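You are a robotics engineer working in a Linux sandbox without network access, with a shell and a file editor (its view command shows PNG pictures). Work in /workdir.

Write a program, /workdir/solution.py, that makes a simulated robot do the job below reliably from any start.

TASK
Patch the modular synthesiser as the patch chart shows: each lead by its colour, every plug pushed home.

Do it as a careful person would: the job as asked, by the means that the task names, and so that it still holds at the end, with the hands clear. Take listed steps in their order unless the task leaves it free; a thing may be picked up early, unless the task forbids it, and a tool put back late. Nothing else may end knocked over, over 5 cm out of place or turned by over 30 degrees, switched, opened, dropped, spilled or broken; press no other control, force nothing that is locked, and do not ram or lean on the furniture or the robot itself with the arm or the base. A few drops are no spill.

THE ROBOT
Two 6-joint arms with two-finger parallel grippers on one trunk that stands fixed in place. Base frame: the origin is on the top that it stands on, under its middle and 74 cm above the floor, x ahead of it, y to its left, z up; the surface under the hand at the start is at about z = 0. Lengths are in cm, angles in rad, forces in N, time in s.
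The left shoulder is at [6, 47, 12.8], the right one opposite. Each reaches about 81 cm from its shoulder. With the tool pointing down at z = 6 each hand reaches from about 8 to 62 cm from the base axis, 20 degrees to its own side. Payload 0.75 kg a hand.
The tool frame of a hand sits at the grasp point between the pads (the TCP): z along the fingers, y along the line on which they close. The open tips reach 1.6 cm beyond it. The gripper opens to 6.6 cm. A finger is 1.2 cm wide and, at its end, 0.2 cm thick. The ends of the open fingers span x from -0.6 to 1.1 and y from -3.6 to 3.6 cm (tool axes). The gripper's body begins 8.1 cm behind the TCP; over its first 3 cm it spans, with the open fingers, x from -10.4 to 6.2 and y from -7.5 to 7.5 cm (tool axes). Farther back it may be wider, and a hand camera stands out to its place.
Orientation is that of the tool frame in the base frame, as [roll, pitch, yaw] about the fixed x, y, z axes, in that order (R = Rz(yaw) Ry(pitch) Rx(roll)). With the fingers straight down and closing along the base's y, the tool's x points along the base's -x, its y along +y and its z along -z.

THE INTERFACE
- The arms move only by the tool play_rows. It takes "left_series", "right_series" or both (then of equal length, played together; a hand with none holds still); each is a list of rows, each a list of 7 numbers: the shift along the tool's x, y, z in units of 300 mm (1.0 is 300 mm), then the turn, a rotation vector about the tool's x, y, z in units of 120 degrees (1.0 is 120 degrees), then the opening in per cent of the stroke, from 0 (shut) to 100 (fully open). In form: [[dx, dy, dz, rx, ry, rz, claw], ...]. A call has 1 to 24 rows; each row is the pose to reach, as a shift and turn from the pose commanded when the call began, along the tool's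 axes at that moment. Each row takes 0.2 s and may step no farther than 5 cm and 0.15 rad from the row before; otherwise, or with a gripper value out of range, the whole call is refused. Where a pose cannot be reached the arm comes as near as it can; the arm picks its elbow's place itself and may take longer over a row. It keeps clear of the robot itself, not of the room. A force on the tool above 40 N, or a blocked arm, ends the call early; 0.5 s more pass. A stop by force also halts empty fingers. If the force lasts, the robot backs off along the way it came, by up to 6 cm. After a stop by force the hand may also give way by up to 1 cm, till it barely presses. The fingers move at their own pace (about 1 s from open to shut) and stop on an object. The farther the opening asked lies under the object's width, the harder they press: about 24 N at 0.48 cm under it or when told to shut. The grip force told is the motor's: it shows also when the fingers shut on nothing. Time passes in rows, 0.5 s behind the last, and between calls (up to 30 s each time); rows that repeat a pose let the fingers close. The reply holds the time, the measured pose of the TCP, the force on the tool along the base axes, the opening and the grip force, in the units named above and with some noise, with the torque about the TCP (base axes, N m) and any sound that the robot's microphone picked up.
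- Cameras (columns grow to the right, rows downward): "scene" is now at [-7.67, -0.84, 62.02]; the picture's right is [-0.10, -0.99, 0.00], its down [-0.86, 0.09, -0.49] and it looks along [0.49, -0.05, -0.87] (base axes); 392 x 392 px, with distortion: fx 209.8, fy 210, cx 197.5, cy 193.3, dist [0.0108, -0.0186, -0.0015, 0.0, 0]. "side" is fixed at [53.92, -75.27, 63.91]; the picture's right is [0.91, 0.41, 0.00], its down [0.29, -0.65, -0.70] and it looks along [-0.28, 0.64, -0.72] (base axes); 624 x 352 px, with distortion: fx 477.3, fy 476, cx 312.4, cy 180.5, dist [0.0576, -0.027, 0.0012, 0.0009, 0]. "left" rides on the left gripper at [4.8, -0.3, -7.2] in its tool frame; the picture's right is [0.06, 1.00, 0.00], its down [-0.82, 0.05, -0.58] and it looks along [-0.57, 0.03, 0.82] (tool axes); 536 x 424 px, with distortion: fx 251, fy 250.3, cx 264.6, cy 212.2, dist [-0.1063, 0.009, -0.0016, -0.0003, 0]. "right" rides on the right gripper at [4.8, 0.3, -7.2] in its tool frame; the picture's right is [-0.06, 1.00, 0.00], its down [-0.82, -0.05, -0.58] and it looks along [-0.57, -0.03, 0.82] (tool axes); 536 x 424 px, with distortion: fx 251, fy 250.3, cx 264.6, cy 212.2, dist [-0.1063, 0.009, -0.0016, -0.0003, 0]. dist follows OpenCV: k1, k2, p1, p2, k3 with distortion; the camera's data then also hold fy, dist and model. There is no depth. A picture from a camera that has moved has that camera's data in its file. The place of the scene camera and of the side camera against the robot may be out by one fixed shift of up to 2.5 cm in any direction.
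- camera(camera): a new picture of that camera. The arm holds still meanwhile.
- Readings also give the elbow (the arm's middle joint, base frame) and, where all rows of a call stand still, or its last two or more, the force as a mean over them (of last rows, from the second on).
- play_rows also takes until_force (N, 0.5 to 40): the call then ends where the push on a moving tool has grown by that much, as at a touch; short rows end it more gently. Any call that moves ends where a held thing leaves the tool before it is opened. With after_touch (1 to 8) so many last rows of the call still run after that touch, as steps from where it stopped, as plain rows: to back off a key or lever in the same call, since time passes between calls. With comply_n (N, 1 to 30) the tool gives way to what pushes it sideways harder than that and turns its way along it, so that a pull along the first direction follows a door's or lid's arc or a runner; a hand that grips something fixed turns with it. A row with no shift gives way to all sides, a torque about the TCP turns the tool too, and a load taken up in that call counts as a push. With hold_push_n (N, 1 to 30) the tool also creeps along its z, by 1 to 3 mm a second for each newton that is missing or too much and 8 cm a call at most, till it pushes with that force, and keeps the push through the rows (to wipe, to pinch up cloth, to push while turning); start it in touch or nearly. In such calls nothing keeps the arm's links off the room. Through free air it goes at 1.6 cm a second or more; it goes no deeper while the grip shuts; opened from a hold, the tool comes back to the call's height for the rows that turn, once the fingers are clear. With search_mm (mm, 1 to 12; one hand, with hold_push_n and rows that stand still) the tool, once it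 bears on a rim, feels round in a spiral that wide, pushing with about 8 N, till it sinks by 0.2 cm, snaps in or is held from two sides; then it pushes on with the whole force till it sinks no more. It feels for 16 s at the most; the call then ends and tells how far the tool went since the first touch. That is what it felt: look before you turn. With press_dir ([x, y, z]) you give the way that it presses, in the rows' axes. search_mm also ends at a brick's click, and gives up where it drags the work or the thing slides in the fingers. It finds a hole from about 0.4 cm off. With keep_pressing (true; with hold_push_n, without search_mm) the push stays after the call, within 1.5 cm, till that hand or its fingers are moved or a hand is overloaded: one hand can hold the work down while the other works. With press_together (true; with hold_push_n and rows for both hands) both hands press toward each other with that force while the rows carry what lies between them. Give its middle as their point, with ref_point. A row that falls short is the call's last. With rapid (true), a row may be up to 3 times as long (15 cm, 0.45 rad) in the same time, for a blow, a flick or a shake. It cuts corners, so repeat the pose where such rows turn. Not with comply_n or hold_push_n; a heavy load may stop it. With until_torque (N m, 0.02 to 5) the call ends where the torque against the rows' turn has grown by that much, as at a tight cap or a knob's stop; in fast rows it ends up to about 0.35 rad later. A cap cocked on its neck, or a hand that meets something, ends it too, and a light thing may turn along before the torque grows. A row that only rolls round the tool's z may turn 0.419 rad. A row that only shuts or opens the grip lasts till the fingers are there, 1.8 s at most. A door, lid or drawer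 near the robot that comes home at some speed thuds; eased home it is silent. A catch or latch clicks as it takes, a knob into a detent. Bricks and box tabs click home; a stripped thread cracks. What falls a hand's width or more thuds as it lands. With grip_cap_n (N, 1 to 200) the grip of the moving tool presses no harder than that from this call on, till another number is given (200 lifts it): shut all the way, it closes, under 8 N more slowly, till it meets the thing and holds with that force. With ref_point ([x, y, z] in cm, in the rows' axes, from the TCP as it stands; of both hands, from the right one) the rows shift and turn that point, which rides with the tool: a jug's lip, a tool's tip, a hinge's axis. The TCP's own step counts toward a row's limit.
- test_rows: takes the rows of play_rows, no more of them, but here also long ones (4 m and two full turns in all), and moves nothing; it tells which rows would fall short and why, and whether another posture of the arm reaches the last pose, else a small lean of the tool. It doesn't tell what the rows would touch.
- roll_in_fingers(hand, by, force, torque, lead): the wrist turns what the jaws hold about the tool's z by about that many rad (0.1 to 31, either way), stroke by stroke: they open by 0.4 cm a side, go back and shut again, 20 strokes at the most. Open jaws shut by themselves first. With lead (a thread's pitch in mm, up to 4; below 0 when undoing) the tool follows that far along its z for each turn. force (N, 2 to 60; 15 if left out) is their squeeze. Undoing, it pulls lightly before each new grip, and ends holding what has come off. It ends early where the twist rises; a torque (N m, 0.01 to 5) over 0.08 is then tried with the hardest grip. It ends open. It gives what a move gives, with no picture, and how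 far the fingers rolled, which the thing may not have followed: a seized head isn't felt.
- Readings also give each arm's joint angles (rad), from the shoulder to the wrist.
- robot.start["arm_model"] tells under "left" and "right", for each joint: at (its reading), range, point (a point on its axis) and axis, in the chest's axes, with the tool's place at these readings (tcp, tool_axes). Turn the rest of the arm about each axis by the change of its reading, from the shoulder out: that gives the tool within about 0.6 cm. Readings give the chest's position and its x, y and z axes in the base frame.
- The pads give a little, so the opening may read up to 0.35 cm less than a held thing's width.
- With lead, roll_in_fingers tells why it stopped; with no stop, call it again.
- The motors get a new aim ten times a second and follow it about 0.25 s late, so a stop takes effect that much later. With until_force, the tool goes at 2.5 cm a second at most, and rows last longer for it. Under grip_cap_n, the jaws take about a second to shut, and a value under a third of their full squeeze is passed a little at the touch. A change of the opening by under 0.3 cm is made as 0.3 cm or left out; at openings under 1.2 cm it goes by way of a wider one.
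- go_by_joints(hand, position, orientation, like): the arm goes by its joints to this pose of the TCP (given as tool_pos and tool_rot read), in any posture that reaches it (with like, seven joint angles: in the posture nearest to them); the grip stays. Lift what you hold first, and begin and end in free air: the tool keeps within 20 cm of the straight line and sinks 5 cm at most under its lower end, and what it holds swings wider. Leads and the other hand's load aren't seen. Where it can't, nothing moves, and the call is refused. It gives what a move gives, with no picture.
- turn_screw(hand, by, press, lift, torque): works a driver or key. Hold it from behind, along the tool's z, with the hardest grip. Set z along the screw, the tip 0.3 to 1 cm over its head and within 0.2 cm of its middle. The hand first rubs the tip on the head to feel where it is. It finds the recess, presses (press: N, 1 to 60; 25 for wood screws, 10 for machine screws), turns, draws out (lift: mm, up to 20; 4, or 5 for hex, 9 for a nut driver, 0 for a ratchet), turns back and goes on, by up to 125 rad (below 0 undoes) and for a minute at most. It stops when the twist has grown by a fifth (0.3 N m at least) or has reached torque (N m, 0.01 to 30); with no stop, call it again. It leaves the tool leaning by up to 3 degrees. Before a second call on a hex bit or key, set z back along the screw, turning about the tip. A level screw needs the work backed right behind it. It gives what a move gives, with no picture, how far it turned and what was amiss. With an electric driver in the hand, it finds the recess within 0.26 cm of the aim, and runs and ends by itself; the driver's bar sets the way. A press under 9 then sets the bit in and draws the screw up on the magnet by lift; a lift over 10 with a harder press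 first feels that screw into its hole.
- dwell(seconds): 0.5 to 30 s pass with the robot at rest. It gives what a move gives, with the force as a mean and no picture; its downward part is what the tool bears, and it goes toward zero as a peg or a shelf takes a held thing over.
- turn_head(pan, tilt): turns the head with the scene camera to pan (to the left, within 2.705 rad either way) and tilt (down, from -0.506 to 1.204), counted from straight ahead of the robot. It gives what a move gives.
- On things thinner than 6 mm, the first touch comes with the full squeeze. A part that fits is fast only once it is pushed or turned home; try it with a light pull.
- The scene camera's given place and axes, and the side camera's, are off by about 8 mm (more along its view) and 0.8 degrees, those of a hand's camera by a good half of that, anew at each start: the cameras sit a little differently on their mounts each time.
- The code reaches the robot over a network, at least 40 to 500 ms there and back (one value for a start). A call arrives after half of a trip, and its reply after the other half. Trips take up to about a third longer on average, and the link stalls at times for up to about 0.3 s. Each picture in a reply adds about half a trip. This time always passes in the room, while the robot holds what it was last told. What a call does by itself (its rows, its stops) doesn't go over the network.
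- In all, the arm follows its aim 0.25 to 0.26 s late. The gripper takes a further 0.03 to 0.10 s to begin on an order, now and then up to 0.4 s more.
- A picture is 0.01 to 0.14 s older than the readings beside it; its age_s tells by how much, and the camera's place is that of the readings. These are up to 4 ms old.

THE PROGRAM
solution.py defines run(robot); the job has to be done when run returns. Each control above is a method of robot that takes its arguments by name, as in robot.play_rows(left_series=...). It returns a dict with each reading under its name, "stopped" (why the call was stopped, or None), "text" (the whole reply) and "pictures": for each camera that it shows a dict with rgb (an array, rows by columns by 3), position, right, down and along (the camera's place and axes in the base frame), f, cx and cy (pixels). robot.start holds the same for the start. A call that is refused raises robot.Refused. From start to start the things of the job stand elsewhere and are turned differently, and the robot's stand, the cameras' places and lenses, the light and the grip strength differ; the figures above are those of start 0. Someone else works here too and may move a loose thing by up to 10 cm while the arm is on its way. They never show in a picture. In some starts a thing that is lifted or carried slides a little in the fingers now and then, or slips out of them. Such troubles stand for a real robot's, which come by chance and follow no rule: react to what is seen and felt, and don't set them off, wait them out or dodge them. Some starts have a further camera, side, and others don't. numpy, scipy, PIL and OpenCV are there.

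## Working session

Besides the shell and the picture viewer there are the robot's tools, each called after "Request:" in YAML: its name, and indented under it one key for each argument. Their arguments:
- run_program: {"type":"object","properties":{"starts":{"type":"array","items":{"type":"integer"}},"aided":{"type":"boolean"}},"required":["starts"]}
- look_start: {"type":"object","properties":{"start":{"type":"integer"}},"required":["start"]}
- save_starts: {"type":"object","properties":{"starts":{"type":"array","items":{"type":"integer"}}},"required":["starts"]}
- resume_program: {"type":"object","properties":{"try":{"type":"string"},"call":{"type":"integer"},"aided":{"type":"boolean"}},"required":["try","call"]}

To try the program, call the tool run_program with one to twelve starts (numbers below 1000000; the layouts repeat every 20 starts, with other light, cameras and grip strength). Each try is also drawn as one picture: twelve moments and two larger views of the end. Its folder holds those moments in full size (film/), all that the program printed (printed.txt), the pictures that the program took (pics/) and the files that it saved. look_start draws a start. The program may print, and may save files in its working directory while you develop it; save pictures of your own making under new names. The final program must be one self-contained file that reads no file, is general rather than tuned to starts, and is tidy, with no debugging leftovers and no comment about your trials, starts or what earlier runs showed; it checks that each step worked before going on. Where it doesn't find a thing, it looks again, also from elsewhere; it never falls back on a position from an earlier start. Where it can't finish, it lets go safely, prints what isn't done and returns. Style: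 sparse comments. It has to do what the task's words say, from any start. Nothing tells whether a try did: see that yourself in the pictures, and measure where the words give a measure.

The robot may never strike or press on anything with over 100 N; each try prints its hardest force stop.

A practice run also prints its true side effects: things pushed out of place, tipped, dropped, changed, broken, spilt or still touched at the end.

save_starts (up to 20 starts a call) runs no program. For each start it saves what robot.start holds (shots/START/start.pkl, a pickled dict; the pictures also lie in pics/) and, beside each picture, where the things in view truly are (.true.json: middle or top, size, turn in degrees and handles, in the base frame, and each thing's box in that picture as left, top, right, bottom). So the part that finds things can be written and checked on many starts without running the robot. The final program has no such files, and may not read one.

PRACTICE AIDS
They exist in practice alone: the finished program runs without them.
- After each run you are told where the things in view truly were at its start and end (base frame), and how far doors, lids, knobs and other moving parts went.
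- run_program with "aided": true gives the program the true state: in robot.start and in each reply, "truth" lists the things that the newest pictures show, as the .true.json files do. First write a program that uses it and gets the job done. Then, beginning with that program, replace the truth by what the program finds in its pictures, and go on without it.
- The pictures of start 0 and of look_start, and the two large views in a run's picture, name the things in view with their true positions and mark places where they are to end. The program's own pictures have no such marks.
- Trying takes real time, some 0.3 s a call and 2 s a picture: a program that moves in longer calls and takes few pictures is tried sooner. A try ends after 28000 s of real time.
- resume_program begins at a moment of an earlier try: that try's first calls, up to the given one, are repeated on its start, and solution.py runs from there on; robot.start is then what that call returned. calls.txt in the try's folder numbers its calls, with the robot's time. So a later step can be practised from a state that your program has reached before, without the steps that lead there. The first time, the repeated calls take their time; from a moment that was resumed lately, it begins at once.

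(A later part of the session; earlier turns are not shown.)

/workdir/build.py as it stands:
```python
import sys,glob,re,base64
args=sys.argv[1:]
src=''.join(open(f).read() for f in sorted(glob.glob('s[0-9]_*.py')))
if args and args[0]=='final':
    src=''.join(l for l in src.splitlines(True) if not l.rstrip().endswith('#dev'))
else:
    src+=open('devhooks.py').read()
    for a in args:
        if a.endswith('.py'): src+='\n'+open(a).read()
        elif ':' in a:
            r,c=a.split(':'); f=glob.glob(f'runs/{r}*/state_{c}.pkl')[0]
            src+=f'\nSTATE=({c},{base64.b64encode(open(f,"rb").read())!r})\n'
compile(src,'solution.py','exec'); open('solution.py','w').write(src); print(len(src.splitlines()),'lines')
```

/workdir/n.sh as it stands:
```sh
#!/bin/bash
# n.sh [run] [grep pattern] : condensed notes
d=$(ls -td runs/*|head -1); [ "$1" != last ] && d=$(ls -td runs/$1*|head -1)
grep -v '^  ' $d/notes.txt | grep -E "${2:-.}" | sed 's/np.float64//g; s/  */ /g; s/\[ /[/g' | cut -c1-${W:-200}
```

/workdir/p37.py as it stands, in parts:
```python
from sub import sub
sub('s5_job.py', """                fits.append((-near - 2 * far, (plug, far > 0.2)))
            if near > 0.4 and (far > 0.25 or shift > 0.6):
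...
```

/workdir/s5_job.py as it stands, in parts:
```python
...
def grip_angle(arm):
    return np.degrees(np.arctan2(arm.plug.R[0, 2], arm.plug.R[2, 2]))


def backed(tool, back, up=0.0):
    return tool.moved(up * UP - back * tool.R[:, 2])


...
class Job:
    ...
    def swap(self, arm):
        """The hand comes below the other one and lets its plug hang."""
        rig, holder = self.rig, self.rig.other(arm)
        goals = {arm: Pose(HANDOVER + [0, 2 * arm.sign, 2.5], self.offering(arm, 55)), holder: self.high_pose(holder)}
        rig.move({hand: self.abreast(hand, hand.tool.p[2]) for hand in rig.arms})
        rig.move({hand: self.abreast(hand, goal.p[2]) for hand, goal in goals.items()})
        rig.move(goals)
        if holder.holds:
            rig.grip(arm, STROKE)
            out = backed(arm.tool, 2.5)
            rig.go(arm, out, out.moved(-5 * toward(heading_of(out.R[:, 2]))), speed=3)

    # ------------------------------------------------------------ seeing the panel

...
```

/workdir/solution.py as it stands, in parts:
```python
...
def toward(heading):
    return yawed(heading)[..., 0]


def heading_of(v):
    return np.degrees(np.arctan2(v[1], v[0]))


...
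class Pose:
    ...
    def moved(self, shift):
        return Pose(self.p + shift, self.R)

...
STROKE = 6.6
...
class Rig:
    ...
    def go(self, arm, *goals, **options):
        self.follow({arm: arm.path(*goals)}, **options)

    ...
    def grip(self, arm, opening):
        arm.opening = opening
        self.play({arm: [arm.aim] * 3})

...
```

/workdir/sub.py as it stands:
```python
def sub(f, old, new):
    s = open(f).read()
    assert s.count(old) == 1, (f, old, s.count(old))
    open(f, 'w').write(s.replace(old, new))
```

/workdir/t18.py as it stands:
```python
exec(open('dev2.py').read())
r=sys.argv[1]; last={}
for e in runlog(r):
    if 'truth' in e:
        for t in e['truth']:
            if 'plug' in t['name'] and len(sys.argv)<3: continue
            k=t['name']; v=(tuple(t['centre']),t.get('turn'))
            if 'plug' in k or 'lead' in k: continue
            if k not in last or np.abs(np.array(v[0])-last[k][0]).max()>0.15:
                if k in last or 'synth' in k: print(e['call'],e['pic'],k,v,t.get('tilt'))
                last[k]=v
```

```bash
cd /workdir && for s in 241 243 246 248 249 250 251 252 253 255 257 259; do echo == $s; W=130 ./n.sh 036_start$s 'FAULT|SETBACK|taken|pinch '; done 2>&1 | head -330
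```

```text
== 241
[13 p8] pinch left 1 -10
[37 p17] taken 0.84 [1.87 0. 2.1 ] 52.5
[41 p17] SETBACK the left hand cannot reach [15. 7.8 25.1]
[49 p21] FAULT drop red
[52 p21] SETBACK the hanging plug has got away
[56 p23] pinch right 1 0
[80 p32] taken 0.84 [1.51 0. 2.03] 55.75
[84 p32] SETBACK the right hand cannot reach [14.9 -7.8 25.2]
[99 p39] taken 0.84 [1.39 0. 2.21] 48.83
[158 p53] pinch right 1 0
[186 p63] taken 0.81 [1.59 0. 2.3 ] 50.64
[190 p63] SETBACK the right hand cannot reach [14.8 -7.7 25.1]
[210 p72] taken 0.84 [1.62 -0. 1.85] 61.9
[280 p92] pinch left 1 10
[290 p94] SETBACK the plug was missed
[297 p96] pinch left 1 20
[320 p104] taken 0.78 [1.84 0. 2.21] 51.69
[324 p104] SETBACK the left hand cannot reach [15.1 7.8 25.1]
[339 p111] taken 0.84 [1.92 0. 2.17] 55.23
[407 p127] FAULT reverse green
[407 p127] pinch right -1 0
[437 p138] taken 0.81 [1.64 0. 1.85] 55.09
[461 p146] taken 0.81 [1.71 -0. 1.72] 74.34
[467 p148] SETBACK the plug sits badly in the fingers
[471 p148] SETBACK the right hand cannot reach [14.9 -7.7 25.2]
[490 p157] taken 0.81 [1.18 0. 2.24] 57.13
[554 p173] pinch left 1 0
[578 p182] taken 0.84 [1.64 0. 2.19] 52.62
[582 p182] SETBACK the left hand cannot reach [15.1 7.8 25.1]
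[599 p190] taken 0.84 [1.47 0. 1.92] 51.95
[691 p220] SETBACK the plug is not home
== 243
[11 p7] pinch left 1 0
[35 p16] taken 0.84 [1.79 0. 2.01] 49.3
[39 p16] SETBACK the left hand cannot reach [14.9 7.7 25.2]
[52 p22] taken 0.84 [1.95 -0. 2. ] 54.76
[106 p34] pinch right 1 0
[130 p43] taken 0.84 [1.49 -0. 2.12] 52.61
[134 p43] SETBACK the right hand cannot reach [14.8 -7.8 25.1]
[147 p49] taken 0.81 [1.62 0. 2.25] 51.32
[200 p63] FAULT reverse blue
[200 p63] pinch left -1 0
[234 p76] taken 0.81 [1.39 0. 2.05] 52.87
[254 p82] taken 0.81 [2. 0. 1.74] 64.64
[317 p96] pinch right 1 -10
[343 p106] taken 0.81 [1.7 -0. 2.31] 49.05
[347 p106] SETBACK the right hand cannot reach [15. -7.9 25.2]
[362 p113] taken 0.84 [1.52 -0. 2.19] 50.25
[426 p129] pinch left 1 0
[447 p137] FAULT drop purple
[450 p137] SETBACK the hanging plug has got away
[454 p139] pinch right 1 0
[487 p152] taken 0.81 [1.83 0. 2.23] 52.07
[491 p152] SETBACK the right hand cannot reach [15. -7.8 25.7]
[506 p159] taken 0.81 [1.72 -0. 2.28] 49.1
== 246
[11 p7] pinch left 1 0
[30 p14] FAULT drop red
[33 p14] SETBACK the hanging plug has got away
[37 p16] pinch right 1 -20
[71 p29] taken 0.83 [2.02 0. 1.88] 64.9
[75 p29] SETBACK the right hand cannot reach [15.1 -7.8 25.1]
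[88 p35] taken 0.83 [1.86 0. 2.4 ] 48.85
[150 p49] FAULT reverse yellow
[150 p49] pinch right -1 10
[176 p58] taken 0.78 [1.49 0. 2.34] 51.19
[196 p64] taken 0.83 [1.77 0. 2.18] 52.75
[254 p78] pinch left 1 0
[280 p88] taken 0.83 [1.7 0. 2.23] 49.78
[284 p88] SETBACK the left hand cannot reach [14.8 7.9 25.1]
[297 p94] taken 0.78 [2.05 0. 2.28] 52.31
[357 p110] pinch right 1 0
[383 p120] taken 0.83 [1.92 0. 2.42] 51.18
[387 p120] SETBACK the right hand cannot reach [14.9 -7.7 25.3]
[400 p126] taken 0.83 [1.82 0. 2.35] 50.63
[478 p148] pinch left 1 0
[503 p157] taken 0.83 [1.79 0. 2.46] 50.12
[507 p157] SETBACK the left hand cannot reach [15. 7.8 25.7]
[520 p163] taken 0.83 [1.93 -0. 2.3 ] 50.17
== 248
[11 p7] pinch left 1 0
[38 p17] taken 0.81 [1.42 0. 2.14] 49.79
[42 p17] SETBACK the left hand cannot reach [15. 7.7 25.3]
[55 p23] taken 0.84 [1.8 -0. 2.34] 53.56
[116 p37] pinch right 1 0
[142 p47] taken 0.84 [1.73 0. 2.31] 51.42
[146 p47] SETBACK the right hand cannot reach [15.1 -7.8 25. ]
[161 p54] taken 0.81 [1.9 0. 2.31] 49.75
[240 p78] pinch left 1 0
[266 p88] taken 0.81 [1.46 0. 2.12] 49.48
[270 p88] SETBACK the left hand cannot reach [15. 7.8 25.3]
[283 p94] taken 0.84 [1.89 0. 2.36] 53.8
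[348 p112] FAULT reverse green
[348 p112] pinch right -1 0
[380 p124] taken 0.84 [1.86 0. 2.34] 50.55
[402 p131] taken 0.81 [1.33 0. 2.05] 52.71
[462 p147] pinch left 1 0
[488 p157] taken 0.78 [1.88 0. 2.21] 51.73
[492 p157] SETBACK the left hand cannot reach [15. 7.9 25.7]
[500 p161] FAULT drop purple
[503 p161] SETBACK the hanging plug has got away
[507 p163] pinch left 1 -20
[533 p172] taken 0.84 [1.75 0. 2.06] 63.92
[537 p172] SETBACK the left hand cannot reach [14.9 7.7 25.2]
[550 p178] taken 0.62 [1.97 -0. 1.96] 51.93
[554 p179] taken 0.84 [1.27 0. 2.53] 51.66
== 249
[11 p7] FAULT reverse red
[11 p7] pinch left -1 0
[37 p16] taken 0.8 [1.96 0. 2.12] 53.79
[57 p22] taken 0.82 [1.91 0. 2.05] 60.58
[117 p38] FAULT reverse yellow
[117 p38] pinch right -1 0
[151 p51] taken 0.82 [1.87 -0. 2.18] 49.68
[171 p57] taken 0.82 [1.76 0. 1.92] 57.44
[239 p75] pinch left 1 -10
[265 p85] taken 0.8 [1.64 0. 2.33] 50.83
[269 p85] SETBACK the left hand cannot reach [15. 7.9 25. ]
[284 p92] taken 0.8 [1.99 0. 2.12] 50.97
[353 p108] pinch right 1 0
[384 p120] taken 0.8 [1.83 -0. 2.33] 48.51
[388 p120] SETBACK the right hand cannot reach [15. -7.7 25.1]
[401 p126] taken 0.8 [2.03 -0. 2.24] 51.49
[458 p140] pinch left 1 0
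[480 p148] FAULT drop purple
[483 p148] SETBACK the hanging plug has got away
[487 p150] pinch right 1 0
[510 p158] taken 0.8 [2.02 -0. 2.12] 52.78
[514 p158] SETBACK the right hand cannot reach [15. -7.8 25.1]
[527 p164] taken 0.8 [1.82 0. 2.16] 50.23
== 250
[11 p7] FAULT reverse red
[11 p7] pinch left -1 0
[38 p17] taken 0.86 [1.79 0. 2.28] 50.37
[58 p23] taken 0.81 [1.88 -0. 2.03] 55.3
[121 p39] pinch right 1 0
[149 p50] taken 0.84 [1.89 0. 2.01] 48.84
[153 p50] SETBACK the right hand cannot reach [14.9 -7.9 25.6]
[168 p57] taken 0.84 [1.87 0. 2.14] 49.82
[232 p71] pinch left 1 -10
[257 p80] taken 0.86 [1.87 0. 2.35] 49.42
[261 p80] SETBACK the left hand cannot reach [14.8 7.8 25. ]
[276 p87] taken 0.86 [1.25 0. 2.04] 50.7
[333 p99] pinch right 1 0
[359 p109] taken 0.86 [1.87 0. 2.23] 49.21
[363 p109] SETBACK the right hand cannot reach [15. -7.8 25.2]
[376 p115] taken 0.84 [2.08 0. 2.37] 53.18
[449 p135] pinch left 1 10
[476 p145] taken 0.86 [1.78 0. 2.01] 49.1
[480 p145] SETBACK the left hand cannot reach [14.7 7.8 25.6]
[488 p149] FAULT drop purple
[491 p149] SETBACK the hanging plug has got away
[495 p151] pinch left 1 20
[519 p160] taken 0.86 [1.78 0. 2.05] 50.81
[523 p160] SETBACK the left hand cannot reach [14.9 7.8 25.6]
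[538 p167] taken 0.81 [1.72 0. 2.17] 49.88
== 251
[11 p7] pinch left 1 0
[39 p18] taken 0.81 [1.38 0. 2.09] 50.77
[43 p18] SETBACK the left hand cannot reach [15.1 7.9 25.1]
[58 p25] taken 0.83 [1.31 -0. 1.94] 50.54
[136 p45] pinch right 1 0
[167 p56] taken 0.81 [1.51 -0. 2.13] 49.14
[171 p56] SETBACK the right hand cannot reach [15.1 -7.9 25.7]
[186 p63] taken 0.83 [1.84 -0. 1.97] 51.36
[244 p77] FAULT reverse blue
[244 p77] pinch left -1 0
[272 p87] taken 0.78 [1.9 0. 2.29] 51.87
[294 p94] taken 0.81 [1.46 -0. 1.89] 53.57
[356 p110] pinch right 1 0
[377 p118] FAULT drop green
[380 p118] SETBACK the hanging plug has got away
[384 p120] pinch left -1 0
[421 p135] taken 0.83 [1.42 0. 2.29] 50.93
[445 p143] taken 0.83 [1.43 0. 2.6 ] 51.02
[514 p161] FAULT reverse purple
[514 p161] pinch left -1 0
[540 p170] taken 0.78 [1.79 0. 2.32] 50.44
[562 p177] taken 0.83 [1.73 0. 2.22] 52.35
== 252
[11 p7] pinch left 1 10
[37 p17] taken 0.82 [1.91 0. 2.16] 50.85
[41 p17] SETBACK the left hand cannot reach [14.9 7.7 25.1]
[49 p21] FAULT drop red
[52 p21] SETBACK the hanging plug has got away
[56 p23] pinch left 1 0
[81 p32] taken 0.82 [1.93 0. 1.86] 60.94
[85 p32] SETBACK the left hand cannot reach [15. 7.8 25.2]
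[98 p38] taken 0.82 [1.94 -0. 2.43] 50.18
[134 p47] SETBACK the plug sits badly in the fingers
[171 p58] taken 0.82 [1.74 0. 2.24] 51.25
[269 p82] pinch right 1 -10
[297 p92] taken 0.82 [1.85 0. 2.32] 53.42
[301 p92] SETBACK the right hand cannot reach [14.9 -7.6 25.2]
[316 p99] taken 0.78 [1.5 -0. 1.83] 55.34
[376 p113] pinch left 1 0
[405 p124] taken 0.82 [1.75 0. 2.19] 49.34
[409 p124] SETBACK the left hand cannot reach [15. 7.7 25.1]
[424 p131] taken 0.78 [1.5 0. 2.21] 49.06
[482 p145] FAULT reverse green
[482 p145] pinch right -1 0
[519 p159] taken 0.78 [1.91 -0. 2.11] 53.73
[542 p166] taken 0.82 [1.85 0. 1.81] 56.04
[601 p182] pinch left 1 0
[630 p193] taken 0.78 [1.84 -0. 2.09] 49.55
[634 p193] SETBACK the left hand cannot reach [14.9 8. 25.4]
[649 p200] taken 0.82 [1.6 0. 2.28] 48.49
== 253
[11 p7] FAULT reverse red
[11 p7] pinch left -1 0
[39 p17] taken 0.83 [1.81 0. 2.45] 50.56
[59 p23] taken 0.83 [1.91 -0. 1.87] 59.07
[124 p39] pinch right 1 0
[154 p50] taken 0.79 [1.53 -0. 2.22] 49.92
[158 p50] SETBACK the right hand cannot reach [15. -7.9 25.7]
[177 p59] taken 0.82 [1.97 -0. 2.21] 55.14
[244 p77] pinch left 1 0
[274 p89] taken 0.82 [1.7 0. 2.35] 56.26
[278 p89] SETBACK the left hand cannot reach [15. 7.8 25.1]
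[293 p96] taken 0.83 [1.9 0. 2.3] 48.7
[360 p112] FAULT reverse green
[360 p112] pinch right -1 0
[390 p123] taken 0.83 [1.83 0. 2.15] 51.56
[410 p129] taken 0.83 [2.18 0. 2.17] 57.82
[478 p145] pinch left 1 0
[504 p155] taken 0.79 [1.86 0. 2.25] 51.47
[508 p155] SETBACK the left hand cannot reach [15. 7.9 25.5]
[516 p159] FAULT drop purple
[519 p159] SETBACK the hanging plug has got away
[523 p161] pinch left 1 0
[551 p172] taken 0.83 [1.79 0. 2.17] 54.06
[555 p172] SETBACK the left hand cannot reach [15.1 7.8 25.2]
[572 p180] taken 0.77 [1.73 -0. 2.18] 51.19
[617 p190] SETBACK the plug is not home
== 255
[11 p7] pinch left 1 0
[41 p18] taken 0.84 [1.82 0. 2.21] 49.52
[45 p18] SETBACK the left hand cannot reach [15. 7.9 25. ]
[58 p24] taken 0.8 [2. -0. 2.4] 52.03
[115 p36] pinch right 1 0
[134 p43] FAULT drop yellow
[137 p43] SETBACK the hanging plug has got away
[141 p45] pinch left 1 0
[169 p55] taken 0.84 [2.14 -0. 2.15] 52.19
[173 p55] SETBACK the left hand cannot reach [15. 7.7 25. ]
[192 p64] taken 0.84 [1.51 -0. 1.99] 48.5
[248 p76] pinch left 1 0
[276 p87] taken 0.8 [1.45 0. 2.36] 49.02
[280 p87] SETBACK the left hand cannot reach [15. 7.8 25.1]
[295 p94] taken 0.84 [1.46 0. 2.18] 51.35
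[373 p112] FAULT reverse green
[373 p112] pinch right -1 0
[399 p121] taken 0.84 [1.69 0. 2.36] 50.74
[419 p127] taken 0.84 [2.02 0. 2.08] 60.85
[492 p145] FAULT reverse purple
[492 p145] pinch left -1 0
[520 p155] taken 0.84 [2.06 0. 2.19] 50.69
[540 p161] taken 0.8 [1.83 0. 2.22] 55.39
== 257
[11 p7] pinch left 1 0
[40 p17] taken 0.82 [1.91 -0. 2.24] 48.86
[44 p17] SETBACK the left hand cannot reach [14.7 7.7 25.1]
[57 p23] taken 0.82 [1.87 0. 2.39] 52.05
[138 p45] FAULT reverse yellow
[138 p45] pinch right -1 0
[167 p56] taken 0.8 [1.44 0. 2.44] 50.53
[187 p62] taken 0.8 [1.86 0. 2.33] 53.28
[259 p82] pinch left 1 0
[283 p91] taken 0.8 [2.05 0. 2.19] 51.43
[287 p91] SETBACK the left hand cannot reach [14.9 7.6 25.3]
[300 p97] taken 0.82 [1.87 -0. 2.36] 52.01
[361 p113] pinch right 1 -20
[385 p122] taken 0.8 [1.61 0. 2.42] 49.22
[389 p122] SETBACK the right hand cannot reach [15. -7.7 25. ]
[404 p129] taken 0.82 [1.28 0. 2.24] 49.36
[504 p159] pinch left 1 0
[523 p166] FAULT drop purple
[526 p166] SETBACK the hanging plug has got away
[530 p168] pinch left 1 0
[557 p178] taken 0.82 [1.42 0. 2.03] 51.29
[561 p178] SETBACK the left hand cannot reach [14.9 7.8 25.4]
[576 p185] taken 0.82 [1.98 0. 2.17] 51.86
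== 259
[11 p7] FAULT reverse red
[11 p7] pinch left -1 0
[39 p17] taken 0.84 [1.82 0. 2.17] 49.87
[59 p23] taken 0.84 [2.04 0. 2.21] 57.48
[114 p35] pinch right 1 0
[140 p45] taken 0.84 [1.48 -0. 2.11] 49.84
[144 p45] SETBACK the right hand cannot reach [15.2 -7.8 25.2]
[157 p51] taken 0.79 [1.92 0. 2.33] 50.89
[216 p65] pinch left 1 0
[237 p73] FAULT drop blue
[240 p73] SETBACK the hanging plug has got away
[244 p75] pinch left 1 0
[266 p83] taken 0.84 [1.77 0. 2.19] 52.28
[270 p83] SETBACK the left hand cannot reach [15.1 7.9 25.1]
[295 p95] taken 0.79 [1.9 -0. 2.44] 49.16
[354 p111] pinch right 1 10
[388 p124] taken 0.79 [2.23 0. 1.84] 63.41
[392 p124] SETBACK the right hand cannot reach [14.9 -7.7 25.1]
[405 p130] taken 0.77 [1.81 0. 2.18] 52.7
[464 p146] pinch left 1 10
[492 p157] taken 0.84 [1.47 0. 2.21] 49.27
[496 p157] SETBACK the left hand cannot reach [15. 7.8 25.6]
[509 p163] taken 0.79 [1.66 0. 2. ] 52.53
```

```bash
cd /workdir && cat > p38.py <<'EOF'
from sub import sub
sub('s5_job.py', """            rig.grip(arm, STROKE)
            out = backed(arm.tool, 2.5)
            rig.go(arm, out, out.moved(-5 * toward(heading_of(out.R[:, 2]))), speed=3)
""", """            rig.grip(arm, STROKE)
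            if grip_angle(arm) <= 0:
                out = backed(arm.tool, 2.5)
                rig.go(arm, out, out.moved(-5 * toward(heading_of(out.R[:, 2]))), speed=3)
""")
EOF
python3 p38.py && python3 build.py final && python3 -m pyflakes solution.py 2>&1 | head; grep -nE "note\(|trace_|mark\(|mark_plug|checkpoint|#dev|open\(|truth|true_" solution.py; awk 'length>130' solution.py | wc -l; grep -n "#" solution.py
```

```text
1625 lines
python3.13: No module named pyflakes
0
86:# ---------------------------------------------------------------- pictures
89:# How vivid a dark and a bright pixel must be to count as the colour.
187:# ---------------------------------------------------------------- rigid things, by their edges
347:# ---------------------------------------------------------------- plugs, by their silhouettes
348:# A plug's pose has its origin on the body's front face and its z toward the tip.
453:# ---------------------------------------------------------------- arms
695:# ---------------------------------------------------------------- where things stand
798:# ---------------------------------------------------------------- the job
838:    # ------------------------------------------------------------ getting to know the place
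885:    # ------------------------------------------------------------ moving about
924:    # ------------------------------------------------------------ picking a lead up
1063:    # ------------------------------------------------------------ from hand to hand
1142:        # A kinked cable holds its plug far aslant: then any way round the plug's axis will do that clears the cable.
1168:            # A plug that gives way is being pushed along by its cable: lean the hand back from it.
1229:    # ------------------------------------------------------------ seeing the panel
1318:    # ------------------------------------------------------------ plugging in
1484:        # The soft arm lets the tip drift a little inward and ahead on its way down.
1544:    # ------------------------------------------------------------ the whole job
```

```bash
cd /workdir && for s in 241 243 246 248 249 250 251 252 253 255 257 259; do echo == $s; grep -E "WATCH ANEW|TIP|wide turn|leaning back|draw out|t [0-9.]+ real" runs/036_start$s/notes.txt | cut -c1-140; done 2>&1 | head -150; python3 t18.py runs/036_start252 2>&1 | tail -5
```

```text
== 241
[166 p55] draw out 1.26 [ 21.66 -16.45   0.  ] (np.float64(-34.81319624434842), np.float64(29.458185808670358))
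[200 p68] wide turn 2
[205 p70] leaning back
[234 p80] TIP [-2.52  0.09 -0.46]
[266 p89] TIP [-12.74  -4.17  -0.73]
[391 p124] TIP [-7.62 -4.06 -0.49]
[456 p144] leaning back
[514 p165] TIP [ 7.64  0.08 -0.59]
[633 p202] TIP [-2.33 -3.84 -0.04]
[654 p210] TIP [-2.4  -4.16 -0.01]
[670 p216] TIP [-2.57 -4.08 -0.49]
[687 p218] TIP [-2.49 -4.01 -0.81]
[736 p233] TIP [ 7.63 -4.07 -0.46]
[752 p235] t 1328.2 real time 2975.33 cpu 71.19
== 243
[186 p60] TIP [-12.72  -4.11  -0.44]
[271 p88] TIP [ 2.56 -0.1  -0.41]
[412 p126] TIP [ 2.51 -4.17 -0.79]
[534 p169] TIP [-2.55 -4.15 -0.53]
[560 p176] TIP [ 7.67 -4.11 -0.44]
[576 p179] t 888.5 real time 2285.09 cpu 58.92
== 246
[132 p46] TIP [-7.63  0.14 -0.53]
[214 p70] TIP [-2.57  0.13 -0.77]
[314 p100] TIP [ 2.59  0.06 -0.45]
[419 p132] TIP [ 7.51  0.24 -0.03]
[433 p138] TIP [ 7.73  0.04 -0.4 ]
[463 p145] TIP [ 2.43 -4.13 -0.41]
[539 p169] TIP [-2.58 -4.09 -0.78]
[566 p176] TIP [ 7.66 -4.1  -0.69]
[580 p178] t 918.5 real time 2340.65 cpu 59.81
== 248
[184 p62] TIP [-2.59  0.32 -0.04]
[227 p75] TIP [-12.74  -4.11  -0.47]
[301 p100] TIP [ 2.48  0.13 -0.51]
[335 p109] TIP [-7.65 -4.06 -0.84]
[449 p144] TIP [ 2.59 -4.19 -0.53]
[525 p169] wide turn 2
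[530 p171] leaning back
[601 p192] TIP [ 7.63 -3.96 -0.14]
[632 p200] t 1088.7 real time 2521.35 cpu 60.42
== 249
[31 p14] wide turn 2
[104 p35] TIP [-7.68  0.2  -0.94]
[190 p63] TIP [-2.58  0.16 -0.52]
[225 p72] TIP [-12.72  -4.11  -0.72]
[444 p137] TIP [ 2.54 -4.09 -0.46]
[580 p179] TIP [ 7.65 -4.07 -0.49]
[596 p181] t 849.1 real time 2206.47 cpu 59.4
== 250
[105 p36] TIP [-7.63  0.06 -0.75]
[188 p63] TIP [-2.52  0.02 -0.87]
[399 p123] TIP [ 7.51  0.27 -0.04]
[503 p153] draw out 0.0 [22.85 10.54  0.  ] (np.float64(6.188294952662404), np.float64(85.34086031830797))
[561 p175] TIP [-2.56 -4.09 -0.51]
[600 p183] t 835.6 real time 2140.09 cpu 55.32
== 251
[81 p33] TIP [-12.72   0.18  -0.49]
[119 p42] TIP [-7.65  0.05 -0.5 ]
[144 p47] draw out 1.62 [ 27.64 -14.59   0.  ] (np.float64(-49.80100048142185), np.float64(34.592478437354224))
[341 p107] TIP [-7.57 -4.04 -0.58]
[469 p151] TIP [ 7.68 -0.09 -0.48]
[623 p191] t 947.8 real time 2310.03 cpu 59.39
== 252
[229 p73] TIP [-7.63  0.1  -0.25]
[277 p84] draw out 0.0 [ 19.28 -16.41   0.  ] (np.float64(-28.91173095450097), np.float64(41.12747765225511))
[313 p98] leaning back
[442 p137] TIP [ 2.55  0.12 -0.69]
[534 p163] wide turn 2
[564 p174] TIP [ 7.53  0.25 -0.5 ]
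[690 p211] TIP [ 7.65 -4.09 -0.37]
[709 p214] t 1008.6 real time 2480.38 cpu 67.76
== 253
[132 p41] draw out 0.0 [ 27.26 -13.53   0.  ] (np.float64(-36.39378807536057), np.float64(33.96501411541178))
[201 p67] TIP [-2.49  0.05 -0.47]
[269 p87] leaning back
[613 p188] TIP [-2.61 -4.15 -1.  ]
[664 p201] t 939.7 real time 2384.14 cpu 60.84
== 255
[19 p9] draw out 0.0 [25.64  7.3   0.  ] (np.float64(41.00114043176133), np.float64(33.2938311622188))
[149 p47] draw out 0.37 [26.24  4.61  0.  ] (np.float64(91.60393106111678), np.float64(33.605666225075396))
[323 p104] TIP [ 2.52  0.11 -0.43]
[464 p138] TIP [ 2.66 -3.94 -0.08]
[558 p167] TIP [-2.51 -4.1  -0.43]
[593 p176] TIP [ 7.41 -3.96 -0.03]
[621 p183] t 1072.2 real time 2641.72 cpu 58.69
== 257
[19 p9] draw out 0.78 [21.49 10.17  0.  ] (np.float64(18.713082201172284), np.float64(33.252812780677736))
[77 p29] TIP [-12.45   0.15  -0.03]
[113 p40] WATCH ANEW
[206 p68] TIP [-2.6   0.24 -0.04]
[221 p74] TIP [-2.51  0.04 -0.63]
[348 p110] TIP [-7.69 -3.98 -0.74]
[428 p137] TIP [ 7.63  0.33 -0.06]
[449 p145] TIP [ 7.51  0.06 -0.08]
[538 p170] draw out 0.74 [20.82  4.39  0.  ] (np.float64(-11.206633554459476), np.float64(106.83118187196084))
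[636 p199] t 1009.0 real time 2517.02 cpu 65.76
== 259
[201 p62] TIP [-12.72  -4.09  -0.5 ]
[306 p99] WATCH ANEW
[314 p103] TIP [ 2.49  0.1  -0.44]
[378 p120] wide turn 2
[383 p122] leaning back
[416 p134] WATCH ANEW
[450 p143] TIP [ 2.54 -4.05 -0.49]
[550 p174] TIP [ 7.66 -4.14 -0.48]
[566 p176] t 855.4 real time 2080.48 cpu 52.68
    for e in runlog(r):
             ~~~~~~^^^
  File "<string>", line 27, in runlog
  File "<string>", line 25, in rundir
IndexError: list index out of range
```

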